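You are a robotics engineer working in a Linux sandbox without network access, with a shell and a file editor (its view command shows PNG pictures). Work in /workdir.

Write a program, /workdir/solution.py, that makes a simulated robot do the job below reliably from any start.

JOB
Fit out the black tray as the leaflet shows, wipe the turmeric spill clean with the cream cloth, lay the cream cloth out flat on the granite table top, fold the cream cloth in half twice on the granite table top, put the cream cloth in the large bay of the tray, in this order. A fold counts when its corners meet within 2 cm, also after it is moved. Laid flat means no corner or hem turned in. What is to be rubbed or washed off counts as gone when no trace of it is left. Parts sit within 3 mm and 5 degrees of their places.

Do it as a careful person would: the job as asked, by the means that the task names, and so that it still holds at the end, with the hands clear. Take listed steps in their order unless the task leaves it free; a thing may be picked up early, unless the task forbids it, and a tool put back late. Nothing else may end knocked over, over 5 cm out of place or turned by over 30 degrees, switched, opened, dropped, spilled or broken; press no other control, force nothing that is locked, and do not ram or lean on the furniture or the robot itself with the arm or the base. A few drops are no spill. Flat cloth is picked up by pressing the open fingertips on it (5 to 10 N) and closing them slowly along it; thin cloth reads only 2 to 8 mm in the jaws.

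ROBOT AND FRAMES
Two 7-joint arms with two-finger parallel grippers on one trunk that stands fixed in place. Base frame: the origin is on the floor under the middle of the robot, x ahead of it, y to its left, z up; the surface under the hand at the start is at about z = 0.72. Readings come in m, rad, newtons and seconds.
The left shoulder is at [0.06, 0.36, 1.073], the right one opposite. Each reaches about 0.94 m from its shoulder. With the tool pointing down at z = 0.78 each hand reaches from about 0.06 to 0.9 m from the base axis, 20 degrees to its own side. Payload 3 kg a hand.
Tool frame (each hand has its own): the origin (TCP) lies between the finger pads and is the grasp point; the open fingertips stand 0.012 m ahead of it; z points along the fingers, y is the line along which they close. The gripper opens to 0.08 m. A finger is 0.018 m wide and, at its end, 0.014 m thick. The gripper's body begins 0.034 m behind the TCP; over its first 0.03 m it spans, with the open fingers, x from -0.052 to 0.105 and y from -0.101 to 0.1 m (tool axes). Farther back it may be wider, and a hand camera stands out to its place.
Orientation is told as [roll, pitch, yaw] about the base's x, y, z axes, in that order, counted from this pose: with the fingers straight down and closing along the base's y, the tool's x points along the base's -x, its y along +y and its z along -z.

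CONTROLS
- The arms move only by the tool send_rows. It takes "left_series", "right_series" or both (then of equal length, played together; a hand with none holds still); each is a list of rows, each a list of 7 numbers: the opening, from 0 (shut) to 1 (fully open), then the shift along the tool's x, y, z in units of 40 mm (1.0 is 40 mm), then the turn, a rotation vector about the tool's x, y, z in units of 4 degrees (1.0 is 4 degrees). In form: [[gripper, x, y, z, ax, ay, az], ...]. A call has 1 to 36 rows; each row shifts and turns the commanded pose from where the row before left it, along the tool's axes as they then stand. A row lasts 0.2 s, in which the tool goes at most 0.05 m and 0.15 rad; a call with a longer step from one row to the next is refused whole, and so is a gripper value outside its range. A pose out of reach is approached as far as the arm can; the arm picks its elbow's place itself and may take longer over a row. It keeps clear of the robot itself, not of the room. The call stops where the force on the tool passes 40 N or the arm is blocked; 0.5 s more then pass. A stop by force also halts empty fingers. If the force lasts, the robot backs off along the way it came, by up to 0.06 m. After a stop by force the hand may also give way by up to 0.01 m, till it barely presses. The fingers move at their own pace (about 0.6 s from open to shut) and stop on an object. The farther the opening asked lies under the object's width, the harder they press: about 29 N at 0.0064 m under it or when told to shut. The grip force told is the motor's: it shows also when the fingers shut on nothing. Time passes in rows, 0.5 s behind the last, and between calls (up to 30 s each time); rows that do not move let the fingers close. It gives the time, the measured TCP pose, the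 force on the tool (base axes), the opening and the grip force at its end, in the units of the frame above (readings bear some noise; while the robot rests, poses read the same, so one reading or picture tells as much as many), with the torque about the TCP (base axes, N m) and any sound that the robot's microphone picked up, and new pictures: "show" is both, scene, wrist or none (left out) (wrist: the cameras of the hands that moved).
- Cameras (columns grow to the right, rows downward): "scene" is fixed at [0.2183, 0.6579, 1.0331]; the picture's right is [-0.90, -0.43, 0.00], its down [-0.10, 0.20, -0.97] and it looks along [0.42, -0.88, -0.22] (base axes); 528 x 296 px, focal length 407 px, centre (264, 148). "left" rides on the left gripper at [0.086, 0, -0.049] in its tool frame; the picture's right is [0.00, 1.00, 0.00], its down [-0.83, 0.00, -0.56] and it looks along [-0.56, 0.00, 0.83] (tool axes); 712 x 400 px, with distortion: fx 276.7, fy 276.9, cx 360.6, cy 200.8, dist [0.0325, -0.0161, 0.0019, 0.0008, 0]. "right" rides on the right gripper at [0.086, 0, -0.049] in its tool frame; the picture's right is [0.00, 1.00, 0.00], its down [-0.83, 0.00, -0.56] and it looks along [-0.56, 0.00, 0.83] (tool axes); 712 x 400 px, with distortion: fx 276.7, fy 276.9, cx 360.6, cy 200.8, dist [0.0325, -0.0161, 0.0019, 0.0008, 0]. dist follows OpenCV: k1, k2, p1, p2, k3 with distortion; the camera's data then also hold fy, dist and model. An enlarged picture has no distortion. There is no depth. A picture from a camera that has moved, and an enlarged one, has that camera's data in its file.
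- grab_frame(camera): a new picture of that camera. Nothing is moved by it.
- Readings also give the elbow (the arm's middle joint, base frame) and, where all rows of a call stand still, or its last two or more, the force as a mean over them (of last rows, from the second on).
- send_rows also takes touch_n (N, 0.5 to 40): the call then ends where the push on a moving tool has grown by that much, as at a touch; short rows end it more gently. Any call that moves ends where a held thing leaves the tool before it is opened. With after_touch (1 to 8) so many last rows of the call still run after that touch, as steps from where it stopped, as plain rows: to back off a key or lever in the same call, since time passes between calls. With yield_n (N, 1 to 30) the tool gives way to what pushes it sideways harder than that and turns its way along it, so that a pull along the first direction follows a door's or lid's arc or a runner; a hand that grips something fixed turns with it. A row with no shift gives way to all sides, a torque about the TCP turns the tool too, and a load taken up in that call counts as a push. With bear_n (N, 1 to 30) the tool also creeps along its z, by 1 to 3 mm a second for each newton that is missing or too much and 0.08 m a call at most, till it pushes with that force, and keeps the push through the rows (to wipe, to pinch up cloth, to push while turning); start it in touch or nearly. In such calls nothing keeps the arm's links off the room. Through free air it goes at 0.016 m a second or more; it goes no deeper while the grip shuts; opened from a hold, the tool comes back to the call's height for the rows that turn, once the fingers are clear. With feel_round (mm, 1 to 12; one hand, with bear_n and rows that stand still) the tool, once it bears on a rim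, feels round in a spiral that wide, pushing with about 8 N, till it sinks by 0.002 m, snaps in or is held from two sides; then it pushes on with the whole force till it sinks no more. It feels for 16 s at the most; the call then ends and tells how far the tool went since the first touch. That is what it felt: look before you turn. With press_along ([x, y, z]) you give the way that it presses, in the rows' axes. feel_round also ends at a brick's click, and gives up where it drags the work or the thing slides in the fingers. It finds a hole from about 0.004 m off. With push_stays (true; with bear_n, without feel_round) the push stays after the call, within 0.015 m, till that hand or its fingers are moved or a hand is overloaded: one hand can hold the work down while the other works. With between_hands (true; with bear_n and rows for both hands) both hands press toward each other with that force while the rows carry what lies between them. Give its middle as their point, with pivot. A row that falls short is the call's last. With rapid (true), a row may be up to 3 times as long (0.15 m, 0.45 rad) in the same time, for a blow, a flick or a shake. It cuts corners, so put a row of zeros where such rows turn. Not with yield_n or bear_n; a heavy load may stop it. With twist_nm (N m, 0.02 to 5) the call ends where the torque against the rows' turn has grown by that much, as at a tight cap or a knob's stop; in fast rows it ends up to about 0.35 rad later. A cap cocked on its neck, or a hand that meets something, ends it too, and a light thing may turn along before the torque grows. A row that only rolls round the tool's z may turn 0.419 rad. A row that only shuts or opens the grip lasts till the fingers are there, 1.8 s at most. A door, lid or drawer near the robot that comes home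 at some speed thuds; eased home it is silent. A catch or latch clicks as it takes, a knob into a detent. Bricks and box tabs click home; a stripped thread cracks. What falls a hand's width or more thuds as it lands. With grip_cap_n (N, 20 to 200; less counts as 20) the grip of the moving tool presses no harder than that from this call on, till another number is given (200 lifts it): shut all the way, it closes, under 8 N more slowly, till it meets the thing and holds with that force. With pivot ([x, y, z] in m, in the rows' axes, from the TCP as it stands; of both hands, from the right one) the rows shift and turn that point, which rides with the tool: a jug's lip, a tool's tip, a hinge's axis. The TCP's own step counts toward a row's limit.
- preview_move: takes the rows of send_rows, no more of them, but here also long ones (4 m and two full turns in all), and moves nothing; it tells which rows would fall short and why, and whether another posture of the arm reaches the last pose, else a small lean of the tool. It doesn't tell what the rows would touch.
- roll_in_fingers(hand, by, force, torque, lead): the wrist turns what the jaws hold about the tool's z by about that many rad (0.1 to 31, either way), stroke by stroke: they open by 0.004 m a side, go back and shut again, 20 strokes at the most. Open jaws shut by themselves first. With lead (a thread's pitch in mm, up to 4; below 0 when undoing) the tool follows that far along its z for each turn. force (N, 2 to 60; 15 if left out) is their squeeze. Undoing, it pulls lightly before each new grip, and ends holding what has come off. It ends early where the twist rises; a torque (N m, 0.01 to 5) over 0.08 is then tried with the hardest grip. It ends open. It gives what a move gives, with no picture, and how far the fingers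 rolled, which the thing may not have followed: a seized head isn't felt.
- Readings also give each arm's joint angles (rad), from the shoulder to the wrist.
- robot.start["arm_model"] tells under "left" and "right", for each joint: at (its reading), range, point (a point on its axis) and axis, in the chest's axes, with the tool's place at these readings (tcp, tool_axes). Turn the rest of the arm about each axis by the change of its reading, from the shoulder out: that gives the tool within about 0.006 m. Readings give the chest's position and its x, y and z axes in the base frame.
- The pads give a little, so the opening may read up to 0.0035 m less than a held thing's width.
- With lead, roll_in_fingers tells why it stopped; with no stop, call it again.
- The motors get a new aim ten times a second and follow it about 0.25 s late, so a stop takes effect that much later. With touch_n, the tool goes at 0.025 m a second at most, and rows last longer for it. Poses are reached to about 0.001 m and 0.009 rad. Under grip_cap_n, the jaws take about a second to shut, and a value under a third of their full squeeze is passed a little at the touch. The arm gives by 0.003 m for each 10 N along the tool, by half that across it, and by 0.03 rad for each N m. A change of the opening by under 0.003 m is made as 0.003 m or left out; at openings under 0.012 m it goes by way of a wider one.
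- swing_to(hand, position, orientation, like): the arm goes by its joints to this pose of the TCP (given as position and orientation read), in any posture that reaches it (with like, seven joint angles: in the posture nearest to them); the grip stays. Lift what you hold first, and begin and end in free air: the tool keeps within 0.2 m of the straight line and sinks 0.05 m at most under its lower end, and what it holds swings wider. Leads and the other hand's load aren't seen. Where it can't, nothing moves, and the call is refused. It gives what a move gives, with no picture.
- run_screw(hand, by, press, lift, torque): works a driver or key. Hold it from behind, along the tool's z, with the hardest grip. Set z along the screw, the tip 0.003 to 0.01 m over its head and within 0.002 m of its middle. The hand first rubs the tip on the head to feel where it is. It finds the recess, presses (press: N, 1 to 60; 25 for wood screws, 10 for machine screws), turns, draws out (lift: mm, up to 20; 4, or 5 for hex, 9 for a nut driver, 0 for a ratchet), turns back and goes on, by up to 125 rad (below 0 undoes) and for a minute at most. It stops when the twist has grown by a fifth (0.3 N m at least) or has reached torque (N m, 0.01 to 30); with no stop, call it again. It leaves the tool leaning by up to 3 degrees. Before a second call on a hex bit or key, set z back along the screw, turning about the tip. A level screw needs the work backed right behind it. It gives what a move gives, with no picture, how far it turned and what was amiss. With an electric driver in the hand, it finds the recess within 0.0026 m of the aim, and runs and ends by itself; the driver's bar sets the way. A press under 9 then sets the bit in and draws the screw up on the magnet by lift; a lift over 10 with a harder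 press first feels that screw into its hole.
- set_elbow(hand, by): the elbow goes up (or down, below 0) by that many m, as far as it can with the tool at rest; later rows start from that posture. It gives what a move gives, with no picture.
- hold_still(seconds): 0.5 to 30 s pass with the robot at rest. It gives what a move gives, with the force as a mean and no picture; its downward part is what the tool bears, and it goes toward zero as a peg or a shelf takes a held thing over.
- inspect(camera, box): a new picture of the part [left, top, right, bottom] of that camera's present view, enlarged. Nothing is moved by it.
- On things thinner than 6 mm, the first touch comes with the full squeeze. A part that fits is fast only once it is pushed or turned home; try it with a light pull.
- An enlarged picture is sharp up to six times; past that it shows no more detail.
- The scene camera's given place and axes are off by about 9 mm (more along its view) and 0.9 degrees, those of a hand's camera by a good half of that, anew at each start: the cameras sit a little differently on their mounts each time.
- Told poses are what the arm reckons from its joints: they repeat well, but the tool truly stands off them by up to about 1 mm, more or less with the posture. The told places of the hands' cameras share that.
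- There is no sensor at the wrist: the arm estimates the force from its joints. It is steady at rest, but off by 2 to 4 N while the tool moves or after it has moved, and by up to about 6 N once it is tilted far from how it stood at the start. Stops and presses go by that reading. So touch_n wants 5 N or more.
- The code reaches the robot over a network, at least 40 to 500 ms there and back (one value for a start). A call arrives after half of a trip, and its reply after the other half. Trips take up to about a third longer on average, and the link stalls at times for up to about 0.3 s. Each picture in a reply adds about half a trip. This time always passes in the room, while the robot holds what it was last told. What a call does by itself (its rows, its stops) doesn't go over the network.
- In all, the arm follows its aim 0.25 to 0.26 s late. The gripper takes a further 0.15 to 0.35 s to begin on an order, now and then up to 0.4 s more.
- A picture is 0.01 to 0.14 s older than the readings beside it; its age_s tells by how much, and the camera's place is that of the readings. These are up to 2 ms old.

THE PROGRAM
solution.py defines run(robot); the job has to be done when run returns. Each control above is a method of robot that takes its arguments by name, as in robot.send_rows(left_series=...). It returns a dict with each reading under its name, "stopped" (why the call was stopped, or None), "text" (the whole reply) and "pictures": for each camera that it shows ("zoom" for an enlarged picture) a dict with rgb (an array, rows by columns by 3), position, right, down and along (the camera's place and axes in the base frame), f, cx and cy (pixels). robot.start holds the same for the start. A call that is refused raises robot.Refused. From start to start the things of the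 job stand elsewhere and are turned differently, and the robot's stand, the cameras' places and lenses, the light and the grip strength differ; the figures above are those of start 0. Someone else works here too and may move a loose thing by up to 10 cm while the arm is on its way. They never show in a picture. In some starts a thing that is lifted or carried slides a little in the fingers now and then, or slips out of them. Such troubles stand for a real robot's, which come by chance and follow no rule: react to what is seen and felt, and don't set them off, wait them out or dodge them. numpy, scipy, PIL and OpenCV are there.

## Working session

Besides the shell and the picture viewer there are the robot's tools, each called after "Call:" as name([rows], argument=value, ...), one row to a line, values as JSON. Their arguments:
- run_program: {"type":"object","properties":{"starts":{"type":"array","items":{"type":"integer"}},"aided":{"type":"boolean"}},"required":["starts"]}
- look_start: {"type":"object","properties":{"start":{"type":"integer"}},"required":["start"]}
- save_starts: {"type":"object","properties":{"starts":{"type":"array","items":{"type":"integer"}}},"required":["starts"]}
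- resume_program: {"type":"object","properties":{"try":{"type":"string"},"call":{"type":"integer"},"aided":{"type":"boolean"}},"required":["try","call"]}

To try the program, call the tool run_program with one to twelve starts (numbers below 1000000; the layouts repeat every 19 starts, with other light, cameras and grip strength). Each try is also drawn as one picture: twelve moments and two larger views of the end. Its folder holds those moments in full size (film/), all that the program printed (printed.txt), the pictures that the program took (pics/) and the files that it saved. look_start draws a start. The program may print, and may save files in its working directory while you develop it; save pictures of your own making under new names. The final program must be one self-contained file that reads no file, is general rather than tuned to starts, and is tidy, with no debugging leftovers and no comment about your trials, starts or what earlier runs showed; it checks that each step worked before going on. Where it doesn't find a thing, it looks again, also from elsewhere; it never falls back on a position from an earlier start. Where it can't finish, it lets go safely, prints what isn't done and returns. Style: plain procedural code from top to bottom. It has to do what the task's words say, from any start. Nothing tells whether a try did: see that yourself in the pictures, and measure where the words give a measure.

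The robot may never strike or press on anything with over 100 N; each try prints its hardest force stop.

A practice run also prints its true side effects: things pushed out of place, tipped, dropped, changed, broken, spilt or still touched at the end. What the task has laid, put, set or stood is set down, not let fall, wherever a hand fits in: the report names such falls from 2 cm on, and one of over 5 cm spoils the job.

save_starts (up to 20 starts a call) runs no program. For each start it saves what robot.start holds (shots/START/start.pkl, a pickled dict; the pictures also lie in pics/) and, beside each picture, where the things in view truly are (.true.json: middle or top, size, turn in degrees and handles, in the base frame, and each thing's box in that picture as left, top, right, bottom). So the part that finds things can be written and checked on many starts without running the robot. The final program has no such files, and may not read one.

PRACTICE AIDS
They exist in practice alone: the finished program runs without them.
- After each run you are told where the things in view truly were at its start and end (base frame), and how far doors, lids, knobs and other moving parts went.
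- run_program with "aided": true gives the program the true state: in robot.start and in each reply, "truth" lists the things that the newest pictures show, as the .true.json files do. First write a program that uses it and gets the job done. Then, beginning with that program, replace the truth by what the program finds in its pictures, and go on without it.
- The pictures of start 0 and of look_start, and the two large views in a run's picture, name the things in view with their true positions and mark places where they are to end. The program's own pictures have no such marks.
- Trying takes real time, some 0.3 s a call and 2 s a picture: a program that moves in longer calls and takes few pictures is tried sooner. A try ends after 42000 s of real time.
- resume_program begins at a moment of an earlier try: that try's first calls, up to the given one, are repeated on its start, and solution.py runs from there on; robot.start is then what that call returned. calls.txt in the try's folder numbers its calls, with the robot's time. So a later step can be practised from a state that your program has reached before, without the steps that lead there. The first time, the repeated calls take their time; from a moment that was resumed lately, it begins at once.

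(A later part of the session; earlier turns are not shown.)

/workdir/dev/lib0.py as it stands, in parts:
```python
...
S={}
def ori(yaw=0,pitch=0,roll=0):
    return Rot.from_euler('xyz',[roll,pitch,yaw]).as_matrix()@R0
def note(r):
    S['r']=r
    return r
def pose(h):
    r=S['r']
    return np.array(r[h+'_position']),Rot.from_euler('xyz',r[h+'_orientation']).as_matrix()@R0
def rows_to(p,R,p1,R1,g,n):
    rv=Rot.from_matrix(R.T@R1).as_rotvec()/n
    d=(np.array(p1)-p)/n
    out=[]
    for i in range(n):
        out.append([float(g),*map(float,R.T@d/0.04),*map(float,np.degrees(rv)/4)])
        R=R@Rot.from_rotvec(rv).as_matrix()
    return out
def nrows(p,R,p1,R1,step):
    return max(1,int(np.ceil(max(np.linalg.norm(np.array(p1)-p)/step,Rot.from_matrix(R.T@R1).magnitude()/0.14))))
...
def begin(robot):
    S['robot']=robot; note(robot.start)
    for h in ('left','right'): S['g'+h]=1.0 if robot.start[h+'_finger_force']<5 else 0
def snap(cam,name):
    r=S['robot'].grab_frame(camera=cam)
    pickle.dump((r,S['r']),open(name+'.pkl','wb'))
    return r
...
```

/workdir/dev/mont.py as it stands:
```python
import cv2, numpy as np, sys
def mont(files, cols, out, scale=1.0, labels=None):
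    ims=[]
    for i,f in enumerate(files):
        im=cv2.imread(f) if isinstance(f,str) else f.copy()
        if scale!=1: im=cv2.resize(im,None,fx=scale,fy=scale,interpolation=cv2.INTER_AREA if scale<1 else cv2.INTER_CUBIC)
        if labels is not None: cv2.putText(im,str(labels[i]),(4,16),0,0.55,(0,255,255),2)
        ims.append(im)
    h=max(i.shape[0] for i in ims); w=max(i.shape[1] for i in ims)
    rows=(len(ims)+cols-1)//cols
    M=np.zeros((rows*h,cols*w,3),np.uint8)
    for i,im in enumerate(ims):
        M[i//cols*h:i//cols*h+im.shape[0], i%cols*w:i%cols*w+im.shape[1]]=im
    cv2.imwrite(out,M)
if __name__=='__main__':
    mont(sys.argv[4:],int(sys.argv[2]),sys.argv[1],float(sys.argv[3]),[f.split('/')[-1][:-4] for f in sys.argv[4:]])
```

Call:
run_program(starts=[0], aided=true)

```text
start 0: the program ran to its end; ended at 14 s after 21 calls; force stops 0; side effects: none; picture: runs/002_start0/film.png
truly, at the start (base frame, m): yellow rack middle [0.742, -0.272, 0.734], turned -100.0 degrees; white soap tub middle [0.706, -0.069, 0.742], turned -57.0 degrees; green scourer middle [0.601, -0.287, 0.73], turned 88.0 degrees; cream cloth middle [0.582, 0.195, 0.725], its own corners [[0.594, 0.227, 0.725], [0.382, 0.143, 0.724], [0.515, 0.233, 0.722], [0.785, 0.244, 0.721]], 57% lying open; turmeric spill middle [0.59, -0.15, 0.72], turned -90.0 degrees; granite table top top [0.65, -0.15, 0.72], turned -90.0 degrees; large bay of the tray top [0.603, -0.485, 0.724], turned -90.0 degrees; black tray middle [0.645, -0.485, 0.733], turned -90.0 degrees
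truly, at the end (base frame, m): yellow rack middle [0.742, -0.272, 0.734], turned -100.0 degrees; white soap tub middle [0.706, -0.069, 0.742], turned -57.0 degrees; green scourer middle [0.601, -0.287, 0.73], turned 88.0 degrees; cream cloth middle [0.582, 0.195, 0.725], its own corners [[0.594, 0.227, 0.725], [0.382, 0.143, 0.724], [0.515, 0.233, 0.722], [0.785, 0.244, 0.721]], 57% lying open; turmeric spill middle [0.59, -0.15, 0.72], turned -90.0 degrees; granite table top top [0.65, -0.15, 0.72], turned -90.0 degrees; large bay of the tray top [0.603, -0.485, 0.724], turned -90.0 degrees; black tray middle [0.645, -0.485, 0.733], turned -90.0 degrees; leaflet middle [0.934, -0.135, 0.853], turned -96.0 degrees

left_orientation: [0.0, -0.002, 0.0]
left_contact_force: [0.3, 0.7, 0.8]
left_wrist_torque: [-0.02, 0.01, -0.09]
left_grip_width: 0.08
left_finger_force: 0.1
left_joint angles: [0.272, 0.255, 0.091, 1.815, -0.026, 1.073, 0.374]
left_elbow: [0.211, 0.3102, 1.3581]
right_position: [0.5503, -0.1498, 0.9704]
right_orientation: [-0.003, -0.599, 0.004]
right_contact_force: [-0.2, 1.5, 2.8]
right_wrist_torque: [-0.26, 0.19, -0.06]
right_grip_width: 0.08
right_finger_force: 0.1
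right_joint angles: [-0.236, 0.007, 0.564, 2.482, -1.164, 0.204, 1.428]
right_elbow: [0.1401, -0.334, 1.389]
right joints allow a turn about the tool's z of: [0.524, -5.061]
chest position: [-0.0002, -0.0, 1.073]
chest axes: [[1.0, 0.0, 0.0001], [0.0, 1.0, -0.0001], [-0.0001, 0.0001, 1.0]]
dict_keys(['stopped', 'text', 'taken', 'truth', 'pictures']) taken [{'name': 'yellow rack', 'centre': [0.742, -0.272, 0.734], 'size': [0.11, 0.052, 0.028], 'yaw': -100.0, 'tilt': 0, 'foot_top_z': [0.72, 0.748]}, {'name': 'white soap tub', 'centre': [0.706, -0.069, 0.742], 'size': [0.052, 0.052, 0.044], 'yaw': -57.0, 'tilt': 0, 'foot_top_z': [0.72, 0.764]}, {'name': 'green scourer', 'centre': [0.601, -0.287, 0.73], 'size': [0.095, 0.05, 0.02], 'yaw': 88.0, 'tilt': 0, 'foot_top_z': [0.72, 0.74]}, {'name': 'cream cloth', 'centre': [0.582, 0.195, 0.725], 'corners': [[0.781, 0.213, 0.731], [0.618, 0.308, 0.726], [0.382, 0.143, 0.724], [0.516, 0.065, 0.729]], 'top_z': 0.749, 'own_corners': [[0.594, 0.227, 0.725], [0.382, 0.143, 0.724], [0.515, 0.233, 0.722], [0.785, 0.244, 0.721]], 'lies_open': 0.57}, {'name': 'turmeric spill', 'centre': [0.59, -0.15, 0.72], 'size': [0.18, 0.15, 0.001], 'yaw': -90.0, 'tilt': 0, 'foot_top_z': [0.72, 0.721]}, {'name': 'granite table top', 'top': [0.65, -0.15, 0.72], 'size': [1.34, 0.85], 'yaw': -90.0}, {'name': 'large bay of the tray', 'top': [0.603, -0.485, 0.724], 'size': [0.202, 0.229], 'yaw': -90.0}, {'name': 'leaflet', 'centre': [0.934, -0.135, 0.853], 'size': [0.42, 0.193, 0.265], 'yaw': -96.0, 'tilt': 0, 'foot_top_z': [0.72, 0.985]}, {'name': 'black tray', 'centre': [0.645, -0.485, 0.733], 'size': [0.21, 0.32, 0.026], 'yaw': -90.0, 'tilt': 0, 'foot_top_z': [0.72, 0.746]}]
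1.01 times; it has an f, cx and cy of its own
{'position': array([0.572 , 0.2   , 1.0861]), 'right': array([ 1.9e-03,  1.0e+00, -9.0e-04]), 'down': array([ 0.9987, -0.0018,  0.0512]), 'along': array([ 0.0512, -0.001 , -0.9987]), 'f': 278.7, 'cx': 356.7, 'cy': 200.3, 'age_s': 0.033, 'rgb': (398, 712, 3)}
```

```bash
cd /workdir; ls runs runs/002_start0 runs/002_start0/pics runs/002_start0/film; cat runs/002_start0/calls.txt | cut -c1-200; head -30 runs/002_start0/printed.txt | cut -c1-300
```

```text
runs:
002_start0

runs/002_start0:
calls.txt
cloth.pkl
film
film.png
leaf.pkl
leaf2.pkl
pics
printed.txt
rack.pkl
solution.py
tray.pkl
tray2.pkl

runs/002_start0/film:
00_0s.png
01_0s.png
02_7s.png
03_7s.png
04_7s.png
05_7s.png
06_12s.png
07_12s.png
08_12s.png
09_12s.png
10_14s.png
11_14s.png

runs/002_start0/pics:
000_left.json
000_left.png
000_right.json
000_right.png
000_scene.json
000_scene.png
001_zoom.json
001_zoom.png
003_right.json
003_right.png
005_right.json
005_right.png
006_zoom.json
006_zoom.png
007_zoom.json
007_zoom.png
008_zoom.json
008_zoom.png
009_zoom.json
009_zoom.png
013_right.json
013_right.png
015_right.json
015_right.png
016_zoom.json
016_zoom.png
019_right.json
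019_right.png
020_zoom.json
020_zoom.png
022_left.json
022_left.png
023_zoom.json
023_zoom.png
1 0.1 s inspect
2 1.8 s send_rows
3 1.9 s grab_frame
4 3.1 s send_rows
5 3.1 s grab_frame
6 3.2 s inspect
7 3.3 s inspect
8 3.5 s inspect
9 3.6 s inspect
10 6.5 s send_rows
11 7.9 s send_rows
12 7.9 s grab_frame
13 10.1 s send_rows
14 10.1 s grab_frame
15 10.2 s inspect
16 11.8 s send_rows
17 11.8 s grab_frame
18 11.9 s inspect
19 13.5 s send_rows
20 13.5 s grab_frame
21 13.6 s inspect
[{'name': 'yellow rack', 'centre': [0.742, -0.272, 0.734], 'size': [0.11, 0.052, 0.028], 'yaw': -100.0, 'tilt': 0, 'foot_top_z': [0.72, 0.748]}, {'name': 'white soap tub', 'centre': [0.706, -0.069, 0.742], 'size': [0.052, 0.052, 0.044], 'yaw': -57.0, 'tilt': 0, 'foot_top_z': [0.72, 0.764]}, {'name':
dict_keys(['stopped', 'text', '2.04 times; it has an f, cx and cy of its own', 'truth', 'pictures']) 2.04 times; it has an f, cx and cy of its own
time: 1.8
left_position: [0.6451, 0.1425, 1.0407]
left_orientation: [0.0, -0.002, 0.0]
left_contact_force: [0.3, 0.7, 0.8]
left_wrist_torque: [-0.02, 0.01, -0.09]
left_grip_width: 0.08
left_finger_force: 0.1
left_joint angles: [0.272, 0.255, 0.091, 1.815, -0.026, 1.073, 0.374]
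left_elbow: [0.211, 0.3102, 1.3581]
right_position: [0.5503, -0.1498, 0.9704]
right_orientation: [-0.003, -0.599, 0.004]
right_contact_force: [-0.2, 1.5, 2.8]
right_wrist_torque: [-0.26, 0.19, -0.06]
right_grip_width: 0.08
right_finger_force: 0.1
right_joint angles: [-0.236, 0.007, 0.564, 2.482, -1.164, 0.204, 1.428]
right_elbow: [0.1401, -0.334, 1.389]
right joints allow a turn about the tool's z of: [0.524, -5.061]
chest position: [-0.0002, -0.0, 1.073]
chest axes: [[1.0, 0.0, 0.0001], [0.0, 1.0, -0.0001], [-0.0001, 0.0001, 1.0]]
dict_keys(['stopped', 'text', 'taken', 'truth', 'pictures']) taken [{'name': 'yellow rack', 'centre': [0.742, -0.272, 0.734], 'size': [0.11, 0.052, 0.028], 'yaw': -100.0, 'tilt': 0, 'foot_top_z': [0.72, 0.748]}, {'name': 'white soap tub', 'centre': [0.706, -0.069, 0.742], 'size': [0.052, 0.052, 0.04
1.01 times; it has an f, cx and cy of its own
{'position': array([0.572 , 0.2   , 1.0861]), 'right': array([ 1.9e-03,  1.0e+00, -9.0e-04]), 'down': array([ 0.9987, -0.0018,  0.0512]), 'along': array([ 0.0512, -0.001 , -0.9987]), 'f': 278.7, 'cx': 356.7, 'cy': 200.3, 'age_s': 0.033, 'rgb': (398, 712, 3)}
```

View /workdir/runs/002_start0/film.png

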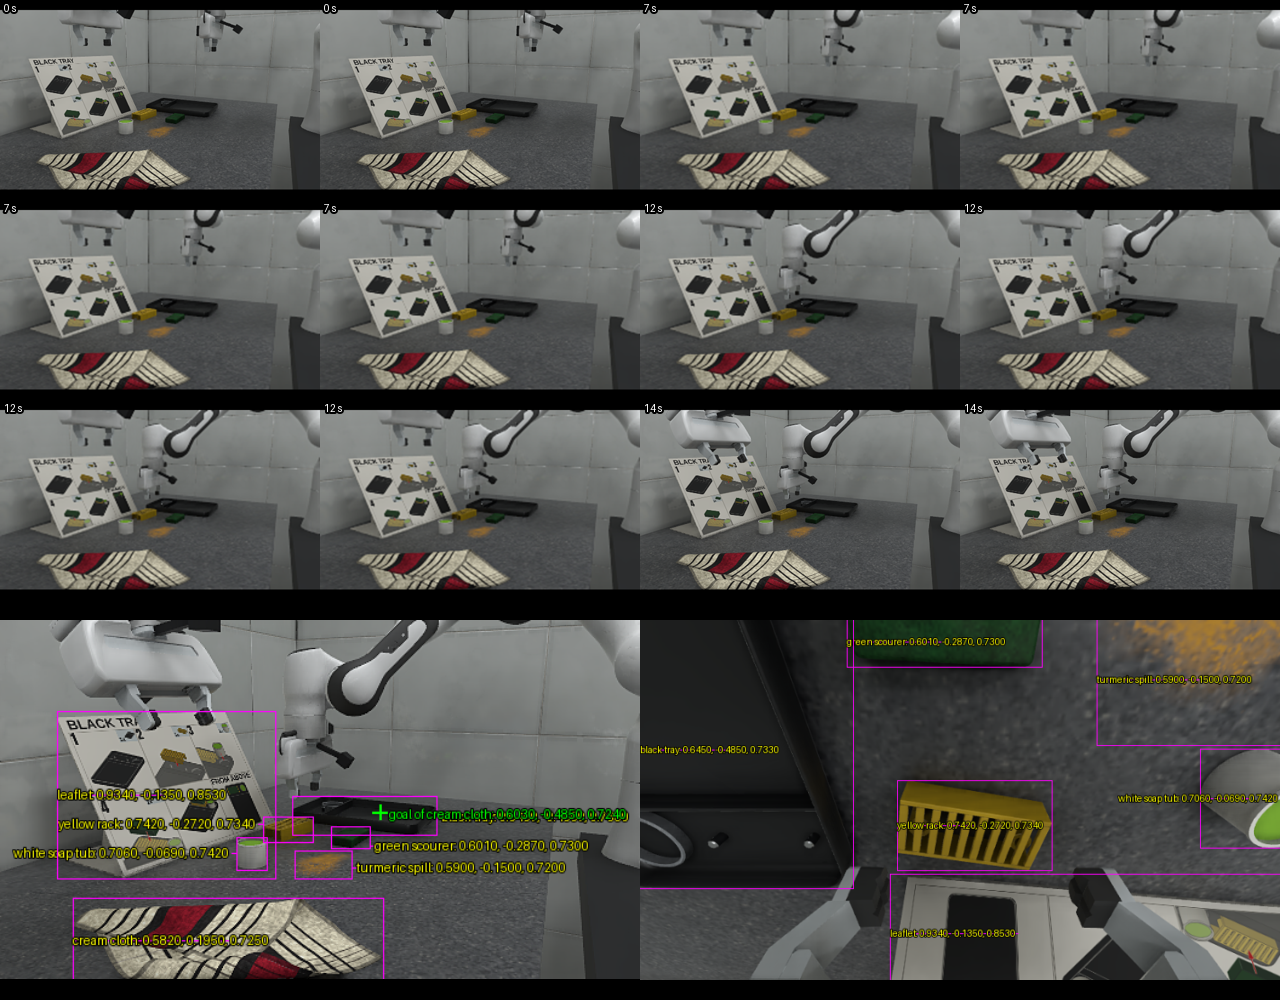

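```bash
cd /workdir && python3 -c "
import sys,cv2; sys.path.insert(0,'dev')
from mont import mont
d='runs/002_start0/pics/'
mont([cv2.imread(d+f+'.png')[::-1,::-1] for f in ['003_right','005_right','009_zoom','008_zoom','007_zoom','006_zoom']],2,'view/a.png',1)
mont([cv2.imread(d+f+'.png')[::-1,::-1] for f in ['013_right','015_right','016_zoom','020_zoom','022_left']]+[d+'001_zoom.png'],2,'view/b.png',1)
"
```

```text
(no output)
```

View /workdir/view/a.png

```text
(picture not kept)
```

View /workdir/view/b.png

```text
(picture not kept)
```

```bash
cd /workdir && cat >> dev/lib0.py <<'E'
def go2(T,step=0.045,**kw):
    n=max(nrows(*pose(h),p1,R1,step) for h,(p1,R1) in T.items())
    rows={h+'_series':rows_to(*pose(h),p1,R1,S['g'+h],n) for h,(p1,R1) in T.items()}
    for i in range(0,n,36):
        r=note(S['robot'].send_rows(**{k:v[i:i+36] for k,v in rows.items()},**kw))
        if r['stopped']: print('STOP',r['stopped']); break
    return r
def st(h,tag=''):
    r=S['r']; print(tag,r['time'],h,r[h+'_position'],r[h+'_orientation'],'F',r[h+'_contact_force'],'w',r[h+'_grip_width'],r[h+'_finger_force'],r['stopped'],'wall %.1f'%(time.time()-S.setdefault('t0',time.time())))
E
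cat > dev/e2.py <<'E'
def run(robot):
    begin(robot)
    st('right')
    for i,(x,y,z,yaw,pitch) in enumerate([(0.55,0.28,1.0,0,0.45),(0.45,0.25,0.86,0,0),(0.45,0.25,0.86,1.4,0),(0.45,0.25,0.86,2.8,0)]):
        go2({'right':([x,-y,z],ori(yaw,pitch)),'left':([x,y,z],ori(-yaw,pitch))})
        st('right');st('left')
        if i==0:
            for k in range(2):
                note(robot.send_rows(right_series=[[1,0,0,0,0,0,0]])); st('right','zero');st('left')
        note(robot.hold_still(seconds=0.5)); st('right','hold');st('left')
        snap('right','r%d'%i); snap('left','l%d'%i); st('right','pics')
    print(S['r']['text'])
E
cat dev/lib0.py dev/e2.py > solution.py
```

```text
(no output)
```

Call:
run_program(starts=[0,3,8,14], aided=true)

```text
start 0: the program ran to its end; ended at 15 s after 18 calls; force stops 0; side effects: none; picture: runs/003_start0/film.png
truly, at the start (base frame, m): yellow rack middle [0.742, -0.272, 0.734], turned -100.0 degrees; white soap tub middle [0.706, -0.069, 0.742], turned -57.0 degrees; green scourer middle [0.601, -0.287, 0.73], turned 88.0 degrees; cream cloth middle [0.582, 0.195, 0.725], its own corners [[0.594, 0.227, 0.725], [0.382, 0.143, 0.724], [0.515, 0.233, 0.722], [0.785, 0.244, 0.721]], 57% lying open; turmeric spill middle [0.59, -0.15, 0.72], turned -90.0 degrees; granite table top top [0.65, -0.15, 0.72], turned -90.0 degrees; large bay of the tray top [0.603, -0.485, 0.724], turned -90.0 degrees; black tray middle [0.645, -0.485, 0.733], turned -90.0 degrees
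truly, at the end (base frame, m): yellow rack middle [0.742, -0.272, 0.734], turned -100.0 degrees; white soap tub middle [0.706, -0.069, 0.742], turned -57.0 degrees; green scourer middle [0.601, -0.287, 0.73], turned 88.0 degrees; cream cloth middle [0.582, 0.195, 0.725], its own corners [[0.594, 0.227, 0.725], [0.382, 0.143, 0.724], [0.515, 0.233, 0.722], [0.785, 0.244, 0.721]], 57% lying open; turmeric spill middle [0.59, -0.15, 0.72], turned -90.0 degrees; large bay of the tray top [0.603, -0.485, 0.724], turned -90.0 degrees; black tray middle [0.645, -0.485, 0.733], turned -90.0 degrees
ll 7.3
pics 4.0 right [0.5501, -0.2796, 0.9999] [-0.005, 0.447, 0.0] F [-0.1, 0.9, -0.3] w 0.08 0.0 None wall 9.6
 5.5 right [0.4499, -0.2496, 0.8613] [0.007, 0.005, -0.002] F [0.7, 1.8, 1.5] w 0.08 0.1 None wall 12.5
 5.5 left [0.45, 0.25, 0.8606] [0.005, 0.0, 0.003] F [-0.3, 1.2, 0.8] w 0.08 0.0 None wall 12.5
hold 6.5 right [0.4496, -0.2496, 0.8611] [0.007, 0.007, -0.002] F [0.7, 1.7, 1.5] w 0.08 0.0 None wall 14.8
 6.5 left [0.4501, 0.2498, 0.8606] [0.003, 0.002, 0.002] F [-0.5, 0.9, 0.8] w 0.08 0.1 None wall 14.8
pics 6.5 right [0.4496, -0.2496, 0.8611] [0.007, 0.007, -0.002] F [0.7, 1.7, 1.5] w 0.08 0.0 None wall 16.8
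 9.5 right [0.4496, -0.25, 0.8599] [-0.007, 0.005, 1.401] F [-1.1, 0.8, 0.0] w 0.08 0.0 None wall 23.1
 9.5 left [0.45, 0.25, 0.8595] [0.002, -0.003, -1.402] F [-0.2, -0.5, 0.3] w 0.08 0.0 None wall 23.1
hold 10.5 right [0.4497, -0.25, 0.8599] [-0.007, 0.005, 1.398] F [-1.1, 0.8, 0.0] w 0.08 0.1 None wall 25.4
 10.5 left [0.45, 0.25, 0.8595] [0.002, -0.003, -1.398] F [-0.2, -0.5, 0.2] w 0.08 0.0 None wall 25.4
pics 10.5 right [0.4497, -0.25, 0.8599] [-0.007, 0.005, 1.398] F [-1.1, 0.8, 0.0] w 0.08 0.1 None wall 28.1
 13.5 right [0.45, -0.2497, 0.8599] [-0.005, -0.002, 2.807] F [-0.9, 0.8, 0.9] w 0.08 0.1 None wall 34.5
 13.5 left [0.4503, 0.2498, 0.859] [0.002, -0.004, -2.805] F [0.6, -1.0, -0.5] w 0.08 0.1 None wall 34.5
hold 14.5 right [0.45, -0.2497, 0.8599] [-0.003, -0.002, 2.803] F [-1.0, 0.9, 0.9] w 0.08 0.0 None wall 36.3
 14.5 left [0.4503, 0.2499, 0.859] [0.002, -0.004, -2.801] F [0.6, -1.2, -0.4] w 0.08 0.1 None wall 36.3
pics 14.5 right [0.45, -0.2497, 0.8599] [-0.003, -0.002, 2.803] F [-1.0, 0.9, 0.9] w 0.08 0.0 None wall 38.4
time: 14.5
left_position: [0.4503, 0.2499, 0.859]
left_orientation: [0.002, -0.004, -2.801]
left_contact_force: [0.6, -1.2, -0.4]
left_mean force: [0.58, -1.15, -0.48]
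left_wrist_torque: [0.01, 0.24, 0.0]
left_grip_width: 0.08
left_finger_force: 0.1
left_joint angles: [0.124, 0.026, 0.148, 2.71, -0.002, 0.405, -2.527]
left_elbow: [0.1481, 0.3372, 1.3872]
right_position: [0.45, -0.2497, 0.8599]
right_orientation: [-0.003, -0.002, 2.803]
right_contact_force: [-1.0, 0.9, 0.9]
right_mean force: [-0.94, 0.8, 0.91]
right_wrist_torque: [-0.13, -0.05, 0.0]
right_grip_width: 0.08
right_finger_force: 0.0
right_joint angles: [0.08, 0.023, 0.194, 2.714, 0.0, 0.403, -2.529]
right_elbow: [0.1469, -0.337, 1.387]
chest position: [-0.0001, -0.0001, 1.073]
chest axes: [[1.0, 0.0, 0.0], [0.0, 1.0, 0.0], [0.0, 0.0, 1.0]]

start 3: the program ran to its end; ended at 18 s after 18 calls; force stops 0; side effects: none; picture: runs/003_start3/film.png
truly, at the start (base frame, m): yellow rack middle [0.659, -0.189, 0.734], turned -89.0 degrees; white soap tub middle [0.586, -0.081, 0.742], turned 144.0 degrees; green scourer middle [0.732, -0.041, 0.73], turned -5.0 degrees; cream cloth middle [0.632, 0.263, 0.725], its own corners [[0.646, 0.295, 0.725], [0.431, 0.216, 0.724], [0.567, 0.303, 0.722], [0.837, 0.307, 0.721]], 57% lying open; turmeric spill middle [0.64, -0.05, 0.72], turned -90.0 degrees; granite table top top [0.7, -0.05, 0.72], turned -90.0 degrees; large bay of the tray top [0.652, -0.385, 0.724], turned -90.0 degrees; black tray middle [0.695, -0.385, 0.733], turned -90.0 degrees
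truly, at the end (base frame, m): white soap tub middle [0.586, -0.081, 0.742], turned 144.0 degrees; green scourer middle [0.732, -0.041, 0.73], turned -5.0 degrees; cream cloth middle [0.632, 0.263, 0.725], its own corners [[0.646, 0.295, 0.725], [0.431, 0.216, 0.724], [0.567, 0.303, 0.722], [0.837, 0.307, 0.721]], 57% lying open; turmeric spill middle [0.64, -0.05, 0.72], turned -90.0 degrees; black tray middle [0.695, -0.385, 0.733], turned -90.0 degrees
498, -0.2797, 0.9997] [0.004, 0.449, 0.002] F [-0.4, -0.6, 0.4] w 0.0799 0.1 None wall 11.1
 7.0 right [0.4502, -0.2511, 0.8605] [-0.003, 0.0, 0.002] F [-0.1, 0.4, 1.2] w 0.0799 0.0 None wall 13.8
 7.0 left [0.4499, 0.2499, 0.8602] [0.0, 0.002, 0.005] F [-0.5, 0.8, 1.0] w 0.0799 0.0 None wall 13.8
hold 8.2 right [0.4499, -0.2513, 0.8602] [-0.003, 0.0, 0.002] F [0.0, 0.5, 1.1] w 0.0799 0.2 None wall 15.6
 8.2 left [0.4495, 0.2501, 0.8597] [-0.002, 0.004, 0.003] F [-0.2, 0.9, 1.0] w 0.0799 0.1 None wall 15.6
pics 8.2 right [0.4499, -0.2513, 0.8602] [-0.003, 0.0, 0.002] F [0.0, 0.5, 1.1] w 0.0799 0.2 None wall 18.6
 11.8 right [0.4506, -0.2496, 0.86] [0.0, 0.002, 1.403] F [0.4, -1.0, 0.4] w 0.0799 0.1 None wall 25.2
 11.8 left [0.4498, 0.2498, 0.8599] [-0.004, -0.004, -1.405] F [0.2, 0.4, 0.1] w 0.0799 0.0 None wall 25.2
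hold 13.0 right [0.4505, -0.2497, 0.86] [0.0, 0.002, 1.4] F [0.4, -1.1, 0.4] w 0.0799 0.1 None wall 27.6
 13.0 left [0.4497, 0.2498, 0.8599] [-0.004, -0.003, -1.401] F [0.0, 0.4, 0.3] w 0.0799 0.0 None wall 27.6
pics 13.0 right [0.4505, -0.2497, 0.86] [0.0, 0.002, 1.4] F [0.4, -1.1, 0.4] w 0.0799 0.1 None wall 31.3
 16.5 right [0.4495, -0.2496, 0.86] [-0.002, 0.002, 2.796] F [0.4, 0.3, -0.6] w 0.0799 0.0 None wall 37.5
 16.5 left [0.4494, 0.25, 0.8598] [-0.004, 0.004, -2.801] F [0.2, 0.7, 0.6] w 0.0799 0.0 None wall 37.5
hold 17.7 right [0.4495, -0.2497, 0.86] [-0.002, 0.002, 2.793] F [0.4, 0.3, -0.7] w 0.0799 0.1 None wall 40.2
 17.7 left [0.4494, 0.2501, 0.8598] [-0.003, 0.003, -2.798] F [0.0, 0.8, 0.4] w 0.0799 0.2 None wall 40.2
pics 17.7 right [0.4495, -0.2497, 0.86] [-0.002, 0.002, 2.793] F [0.4, 0.3, -0.7] w 0.0799 0.1 None wall 43.4
time: 17.7
left_position: [0.4494, 0.2501, 0.8598]
left_orientation: [-0.003, 0.003, -2.798]
left_contact_force: [0.0, 0.8, 0.4]
left_mean force: [0.1, 0.79, 0.53]
left_wrist_torque: [-0.12, 0.05, -0.03]
left_grip_width: 0.0799
left_finger_force: 0.2
left_joint angles: [0.133, 0.021, 0.141, 2.716, -0.019, 0.403, -2.506]
left_elbow: [0.1459, 0.337, 1.387]
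right_position: [0.4495, -0.2497, 0.86]
right_orientation: [-0.002, 0.002, 2.793]
right_contact_force: [0.4, 0.3, -0.7]
right_mean force: [0.45, 0.3, -0.62]
right_wrist_torque: [0.09, 0.1, -0.17]
right_grip_width: 0.0799
right_finger_force: 0.1
right_joint angles: [0.07, 0.021, 0.204, 2.716, -0.012, 0.403, -2.508]
right_elbow: [0.146, -0.3371, 1.3868]
chest position: [-0.0001, 0.0001, 1.0731]
chest axes: [[1.0, 0.0, 0.0], [0.0, 1.0, 0.0], [0.0, 0.0, 1.0]]

start 8: the program ran to its end; ended at 18 s after 18 calls; force stops 0; side effects: none; picture: runs/003_start8/film.png
truly, at the start (base frame, m): yellow rack middle [0.683, -0.105, 0.734], turned -8.0 degrees; white soap tub middle [0.539, -0.117, 0.742], turned -111.0 degrees; green scourer middle [0.669, 0.026, 0.73], turned -128.0 degrees; cream cloth middle [0.625, 0.265, 0.725], its own corners [[0.62, 0.299, 0.725], [0.47, 0.128, 0.724], [0.548, 0.269, 0.722], [0.784, 0.399, 0.721]], 57% lying open; turmeric spill middle [0.59, -0.05, 0.72], turned -90.0 degrees; granite table top top [0.65, -0.05, 0.72], turned -90.0 degrees; large bay of the tray top [0.602, -0.385, 0.724], turned -90.0 degrees; black tray middle [0.645, -0.385, 0.733], turned -90.0 degrees
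truly, at the end (base frame, m): yellow rack middle [0.683, -0.105, 0.734], turned -8.0 degrees; white soap tub middle [0.539, -0.117, 0.742], turned -111.0 degrees; green scourer middle [0.669, 0.026, 0.73], turned -128.0 degrees; cream cloth middle [0.625, 0.265, 0.725], its own corners [[0.62, 0.299, 0.725], [0.47, 0.128, 0.724], [0.548, 0.269, 0.722], [0.784, 0.399, 0.721]], 57% lying open; turmeric spill middle [0.59, -0.05, 0.72], turned -90.0 degrees; granite table top top [0.65, -0.05, 0.72], turned -90.0 degrees; large bay of the tray top [0.602, -0.385, 0.724], turned -90.0 degrees; black tray middle [0.645, -0.385, 0.733], turned -90.0 degrees
2802, 0.9991] [0.0, 0.451, 0.0] F [0.3, 1.6, -3.1] w 0.0801 0.2 None wall 12.7
 6.7 right [0.4504, -0.2498, 0.8607] [0.0, -0.002, 0.0] F [1.2, 0.7, -1.5] w 0.0801 0.0 None wall 15.5
 6.7 left [0.4509, 0.2507, 0.8603] [0.004, 0.0, -0.002] F [1.0, 0.7, 1.7] w 0.0801 0.0 None wall 15.5
hold 7.9 right [0.45, -0.2499, 0.8605] [0.0, 0.0, 0.002] F [0.9, 0.6, -1.4] w 0.0801 0.1 None wall 17.3
 7.9 left [0.45, 0.2511, 0.8603] [0.003, 0.003, -0.002] F [1.2, 1.4, 1.6] w 0.0801 0.0 None wall 17.3
pics 7.9 right [0.45, -0.2499, 0.8605] [0.0, 0.0, 0.002] F [0.9, 0.6, -1.4] w 0.0801 0.1 None wall 20.1
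 11.3 right [0.4501, -0.2498, 0.8598] [0.002, 0.002, 1.4] F [2.1, 0.9, -1.2] w 0.0801 0.1 None wall 26.1
 11.3 left [0.4501, 0.2494, 0.8605] [-0.004, -0.001, -1.402] F [-0.1, 2.9, 0.0] w 0.0801 0.1 None wall 26.1
hold 12.4 right [0.4501, -0.2498, 0.8599] [0.002, 0.002, 1.395] F [2.2, 1.1, -1.3] w 0.0801 0.1 None wall 28.5
 12.4 left [0.4501, 0.2494, 0.8605] [-0.002, -0.002, -1.396] F [-0.2, 2.9, 0.1] w 0.0801 0.0 None wall 28.5
pics 12.4 right [0.4501, -0.2498, 0.8599] [0.002, 0.002, 1.395] F [2.2, 1.1, -1.3] w 0.0801 0.1 None wall 31.4
 16.1 right [0.4501, -0.2498, 0.8595] [-0.005, 0.0, 2.805] F [-0.3, 1.1, -1.3] w 0.0801 0.1 None wall 38.5
 16.1 left [0.4503, 0.2504, 0.8598] [-0.002, 0.002, -2.803] F [-0.5, 1.8, 0.1] w 0.0801 0.1 None wall 38.5
hold 17.3 right [0.4503, -0.2498, 0.8595] [-0.005, 0.0, 2.805] F [-0.2, 1.0, -1.1] w 0.0801 0.1 None wall 41.4
 17.3 left [0.4504, 0.2503, 0.8599] [-0.002, 0.002, -2.801] F [-0.5, 1.8, 0.1] w 0.0801 0.1 None wall 41.4
pics 17.3 right [0.4503, -0.2498, 0.8595] [-0.005, 0.0, 2.805] F [-0.2, 1.0, -1.1] w 0.0801 0.1 None wall 45.1
time: 17.3
left_position: [0.4504, 0.2503, 0.8599]
left_orientation: [-0.002, 0.002, -2.801]
left_contact_force: [-0.5, 1.8, 0.1]
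left_mean force: [-0.44, 1.79, 0.1]
left_wrist_torque: [-0.15, 0.08, 0.19]
left_grip_width: 0.0801
left_finger_force: 0.1
left_joint angles: [0.112, 0.023, 0.161, 2.712, -0.016, 0.405, -2.515]
left_elbow: [0.1469, 0.3373, 1.387]
right_position: [0.4503, -0.2498, 0.8595]
right_orientation: [-0.005, 0.0, 2.805]
right_contact_force: [-0.2, 1.0, -1.1]
right_mean force: [-0.19, 0.98, -1.2]
right_wrist_torque: [-0.11, 0.05, -0.01]
right_grip_width: 0.0801
right_finger_force: 0.1
right_joint angles: [0.091, 0.024, 0.183, 2.714, 0.0, 0.4, -2.532]
right_elbow: [0.1469, -0.3369, 1.3869]
chest position: [-0.0001, 0.0002, 1.0731]
chest axes: [[1.0, 0.0, 0.0], [0.0, 1.0, 0.0], [0.0, 0.0, 1.0]]

start 14: the program ran to its end; ended at 19 s after 18 calls; force stops 0; side effects: none; picture: runs/003_start14/film.png
truly, at the start (base frame, m): yellow rack middle [0.742, -0.099, 0.734], turned -135.0 degrees; white soap tub middle [0.631, 0.007, 0.742], turned 142.0 degrees; green scourer middle [0.696, 0.139, 0.73], turned 46.0 degrees; cream cloth middle [0.62, 0.365, 0.725], its own corners [[0.616, 0.398, 0.725], [0.469, 0.225, 0.724], [0.544, 0.367, 0.722], [0.777, 0.502, 0.721]], 56% lying open; turmeric spill middle [0.59, 0.05, 0.72], turned -90.0 degrees; granite table top top [0.65, 0.05, 0.72], turned -90.0 degrees; large bay of the tray top [0.603, -0.285, 0.724], turned -90.0 degrees; black tray middle [0.645, -0.285, 0.733], turned -90.0 degrees; leaflet middle [0.916, 0.123, 0.853], turned -90.0 degrees
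truly, at the end (base frame, m): yellow rack middle [0.742, -0.099, 0.734], turned -135.0 degrees; white soap tub middle [0.631, 0.007, 0.742], turned 142.0 degrees; green scourer middle [0.696, 0.139, 0.73], turned 46.0 degrees; cream cloth middle [0.62, 0.365, 0.725], its own corners [[0.616, 0.398, 0.725], [0.469, 0.225, 0.724], [0.544, 0.367, 0.722], [0.777, 0.502, 0.721]], 56% lying open; turmeric spill middle [0.59, 0.05, 0.72], turned -90.0 degrees; granite table top top [0.65, 0.05, 0.72], turned -90.0 degrees; large bay of the tray top [0.603, -0.285, 0.724], turned -90.0 degrees; black tray middle [0.645, -0.285, 0.733], turned -90.0 degrees
0.5504, -0.28, 0.9999] [0.0, 0.447, 0.002] F [1.2, 1.0, -0.1] w 0.0801 0.1 None wall 11.4
 7.0 right [0.4493, -0.2502, 0.8604] [0.003, 0.005, -0.002] F [1.1, 0.5, 0.2] w 0.0801 0.0 None wall 14.7
 7.0 left [0.4497, 0.2502, 0.8602] [0.0, -0.002, 0.002] F [-1.0, -0.4, -0.6] w 0.0801 0.1 None wall 14.7
hold 8.2 right [0.4492, -0.2503, 0.8602] [0.003, 0.007, -0.002] F [1.1, 0.5, -0.1] w 0.0801 0.0 None wall 17.2
 8.2 left [0.4497, 0.2504, 0.8599] [0.0, 0.0, 0.0] F [-0.4, -0.7, -0.2] w 0.0801 0.0 None wall 17.2
pics 8.2 right [0.4492, -0.2503, 0.8602] [0.003, 0.007, -0.002] F [1.1, 0.5, -0.1] w 0.0801 0.0 None wall 20.9
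 12.1 right [0.4502, -0.2491, 0.8603] [-0.002, 0.006, 1.401] F [1.8, 0.9, -0.7] w 0.0801 0.0 None wall 27.7
 12.1 left [0.4498, 0.2502, 0.86] [0.003, 0.002, -1.402] F [-0.5, 0.0, -0.9] w 0.0801 0.1 None wall 27.7
hold 13.3 right [0.4502, -0.2491, 0.8603] [-0.002, 0.006, 1.4] F [1.8, 0.8, -0.7] w 0.0801 0.1 None wall 30.5
 13.3 left [0.45, 0.2503, 0.86] [0.0, 0.0, -1.4] F [-0.2, 0.2, -1.0] w 0.0801 0.1 None wall 30.5
pics 13.3 right [0.4502, -0.2491, 0.8603] [-0.002, 0.006, 1.4] F [1.8, 0.8, -0.7] w 0.0801 0.1 None wall 34.4
 16.9 right [0.45, -0.2504, 0.86] [-0.002, 0.005, 2.8] F [2.4, 1.1, -0.7] w 0.0801 0.0 None wall 40.6
 16.9 left [0.4502, 0.2501, 0.8601] [-0.003, -0.002, -2.8] F [-1.6, -0.5, -2.8] w 0.0801 0.0 None wall 40.6
hold 18.1 right [0.45, -0.2504, 0.86] [-0.002, 0.005, 2.796] F [2.4, 1.1, -0.7] w 0.0801 0.0 None wall 43.3
 18.1 left [0.4504, 0.2501, 0.8603] [-0.003, -0.002, -2.8] F [-1.5, -0.9, -3.1] w 0.0801 0.1 None wall 43.3
pics 18.1 right [0.45, -0.2504, 0.86] [-0.002, 0.005, 2.796] F [2.4, 1.1, -0.7] w 0.0801 0.0 None wall 47.6
time: 18.1
left_position: [0.4504, 0.2501, 0.8603]
left_orientation: [-0.003, -0.002, -2.8]
left_contact_force: [-1.5, -0.9, -3.1]
left_mean force: [-1.54, -0.89, -2.97]
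left_wrist_torque: [0.1, -0.1, -0.21]
left_grip_width: 0.0801
left_finger_force: 0.1
left_joint angles: [0.138, 0.023, 0.134, 2.709, -0.012, 0.412, -2.515]
left_elbow: [0.1471, 0.3369, 1.387]
right_position: [0.45, -0.2504, 0.86]
right_orientation: [-0.002, 0.005, 2.796]
right_contact_force: [2.4, 1.1, -0.7]
right_mean force: [2.39, 1.08, -0.74]
right_wrist_torque: [-0.26, 0.12, 0.15]
right_grip_width: 0.0801
right_finger_force: 0.0
right_joint angles: [0.089, 0.021, 0.183, 2.716, -0.014, 0.4, -2.512]
right_elbow: [0.146, -0.3369, 1.387]
chest position: [0.0, -0.0, 1.073]
chest axes: [[1.0, 0.0, 0.0], [0.0, 1.0, 0.0], [0.0, 0.0, 1.0]]
```

```bash
cd /workdir; ls runs
```

```text
002_start0
003_start0
003_start14
003_start3
003_start8
```

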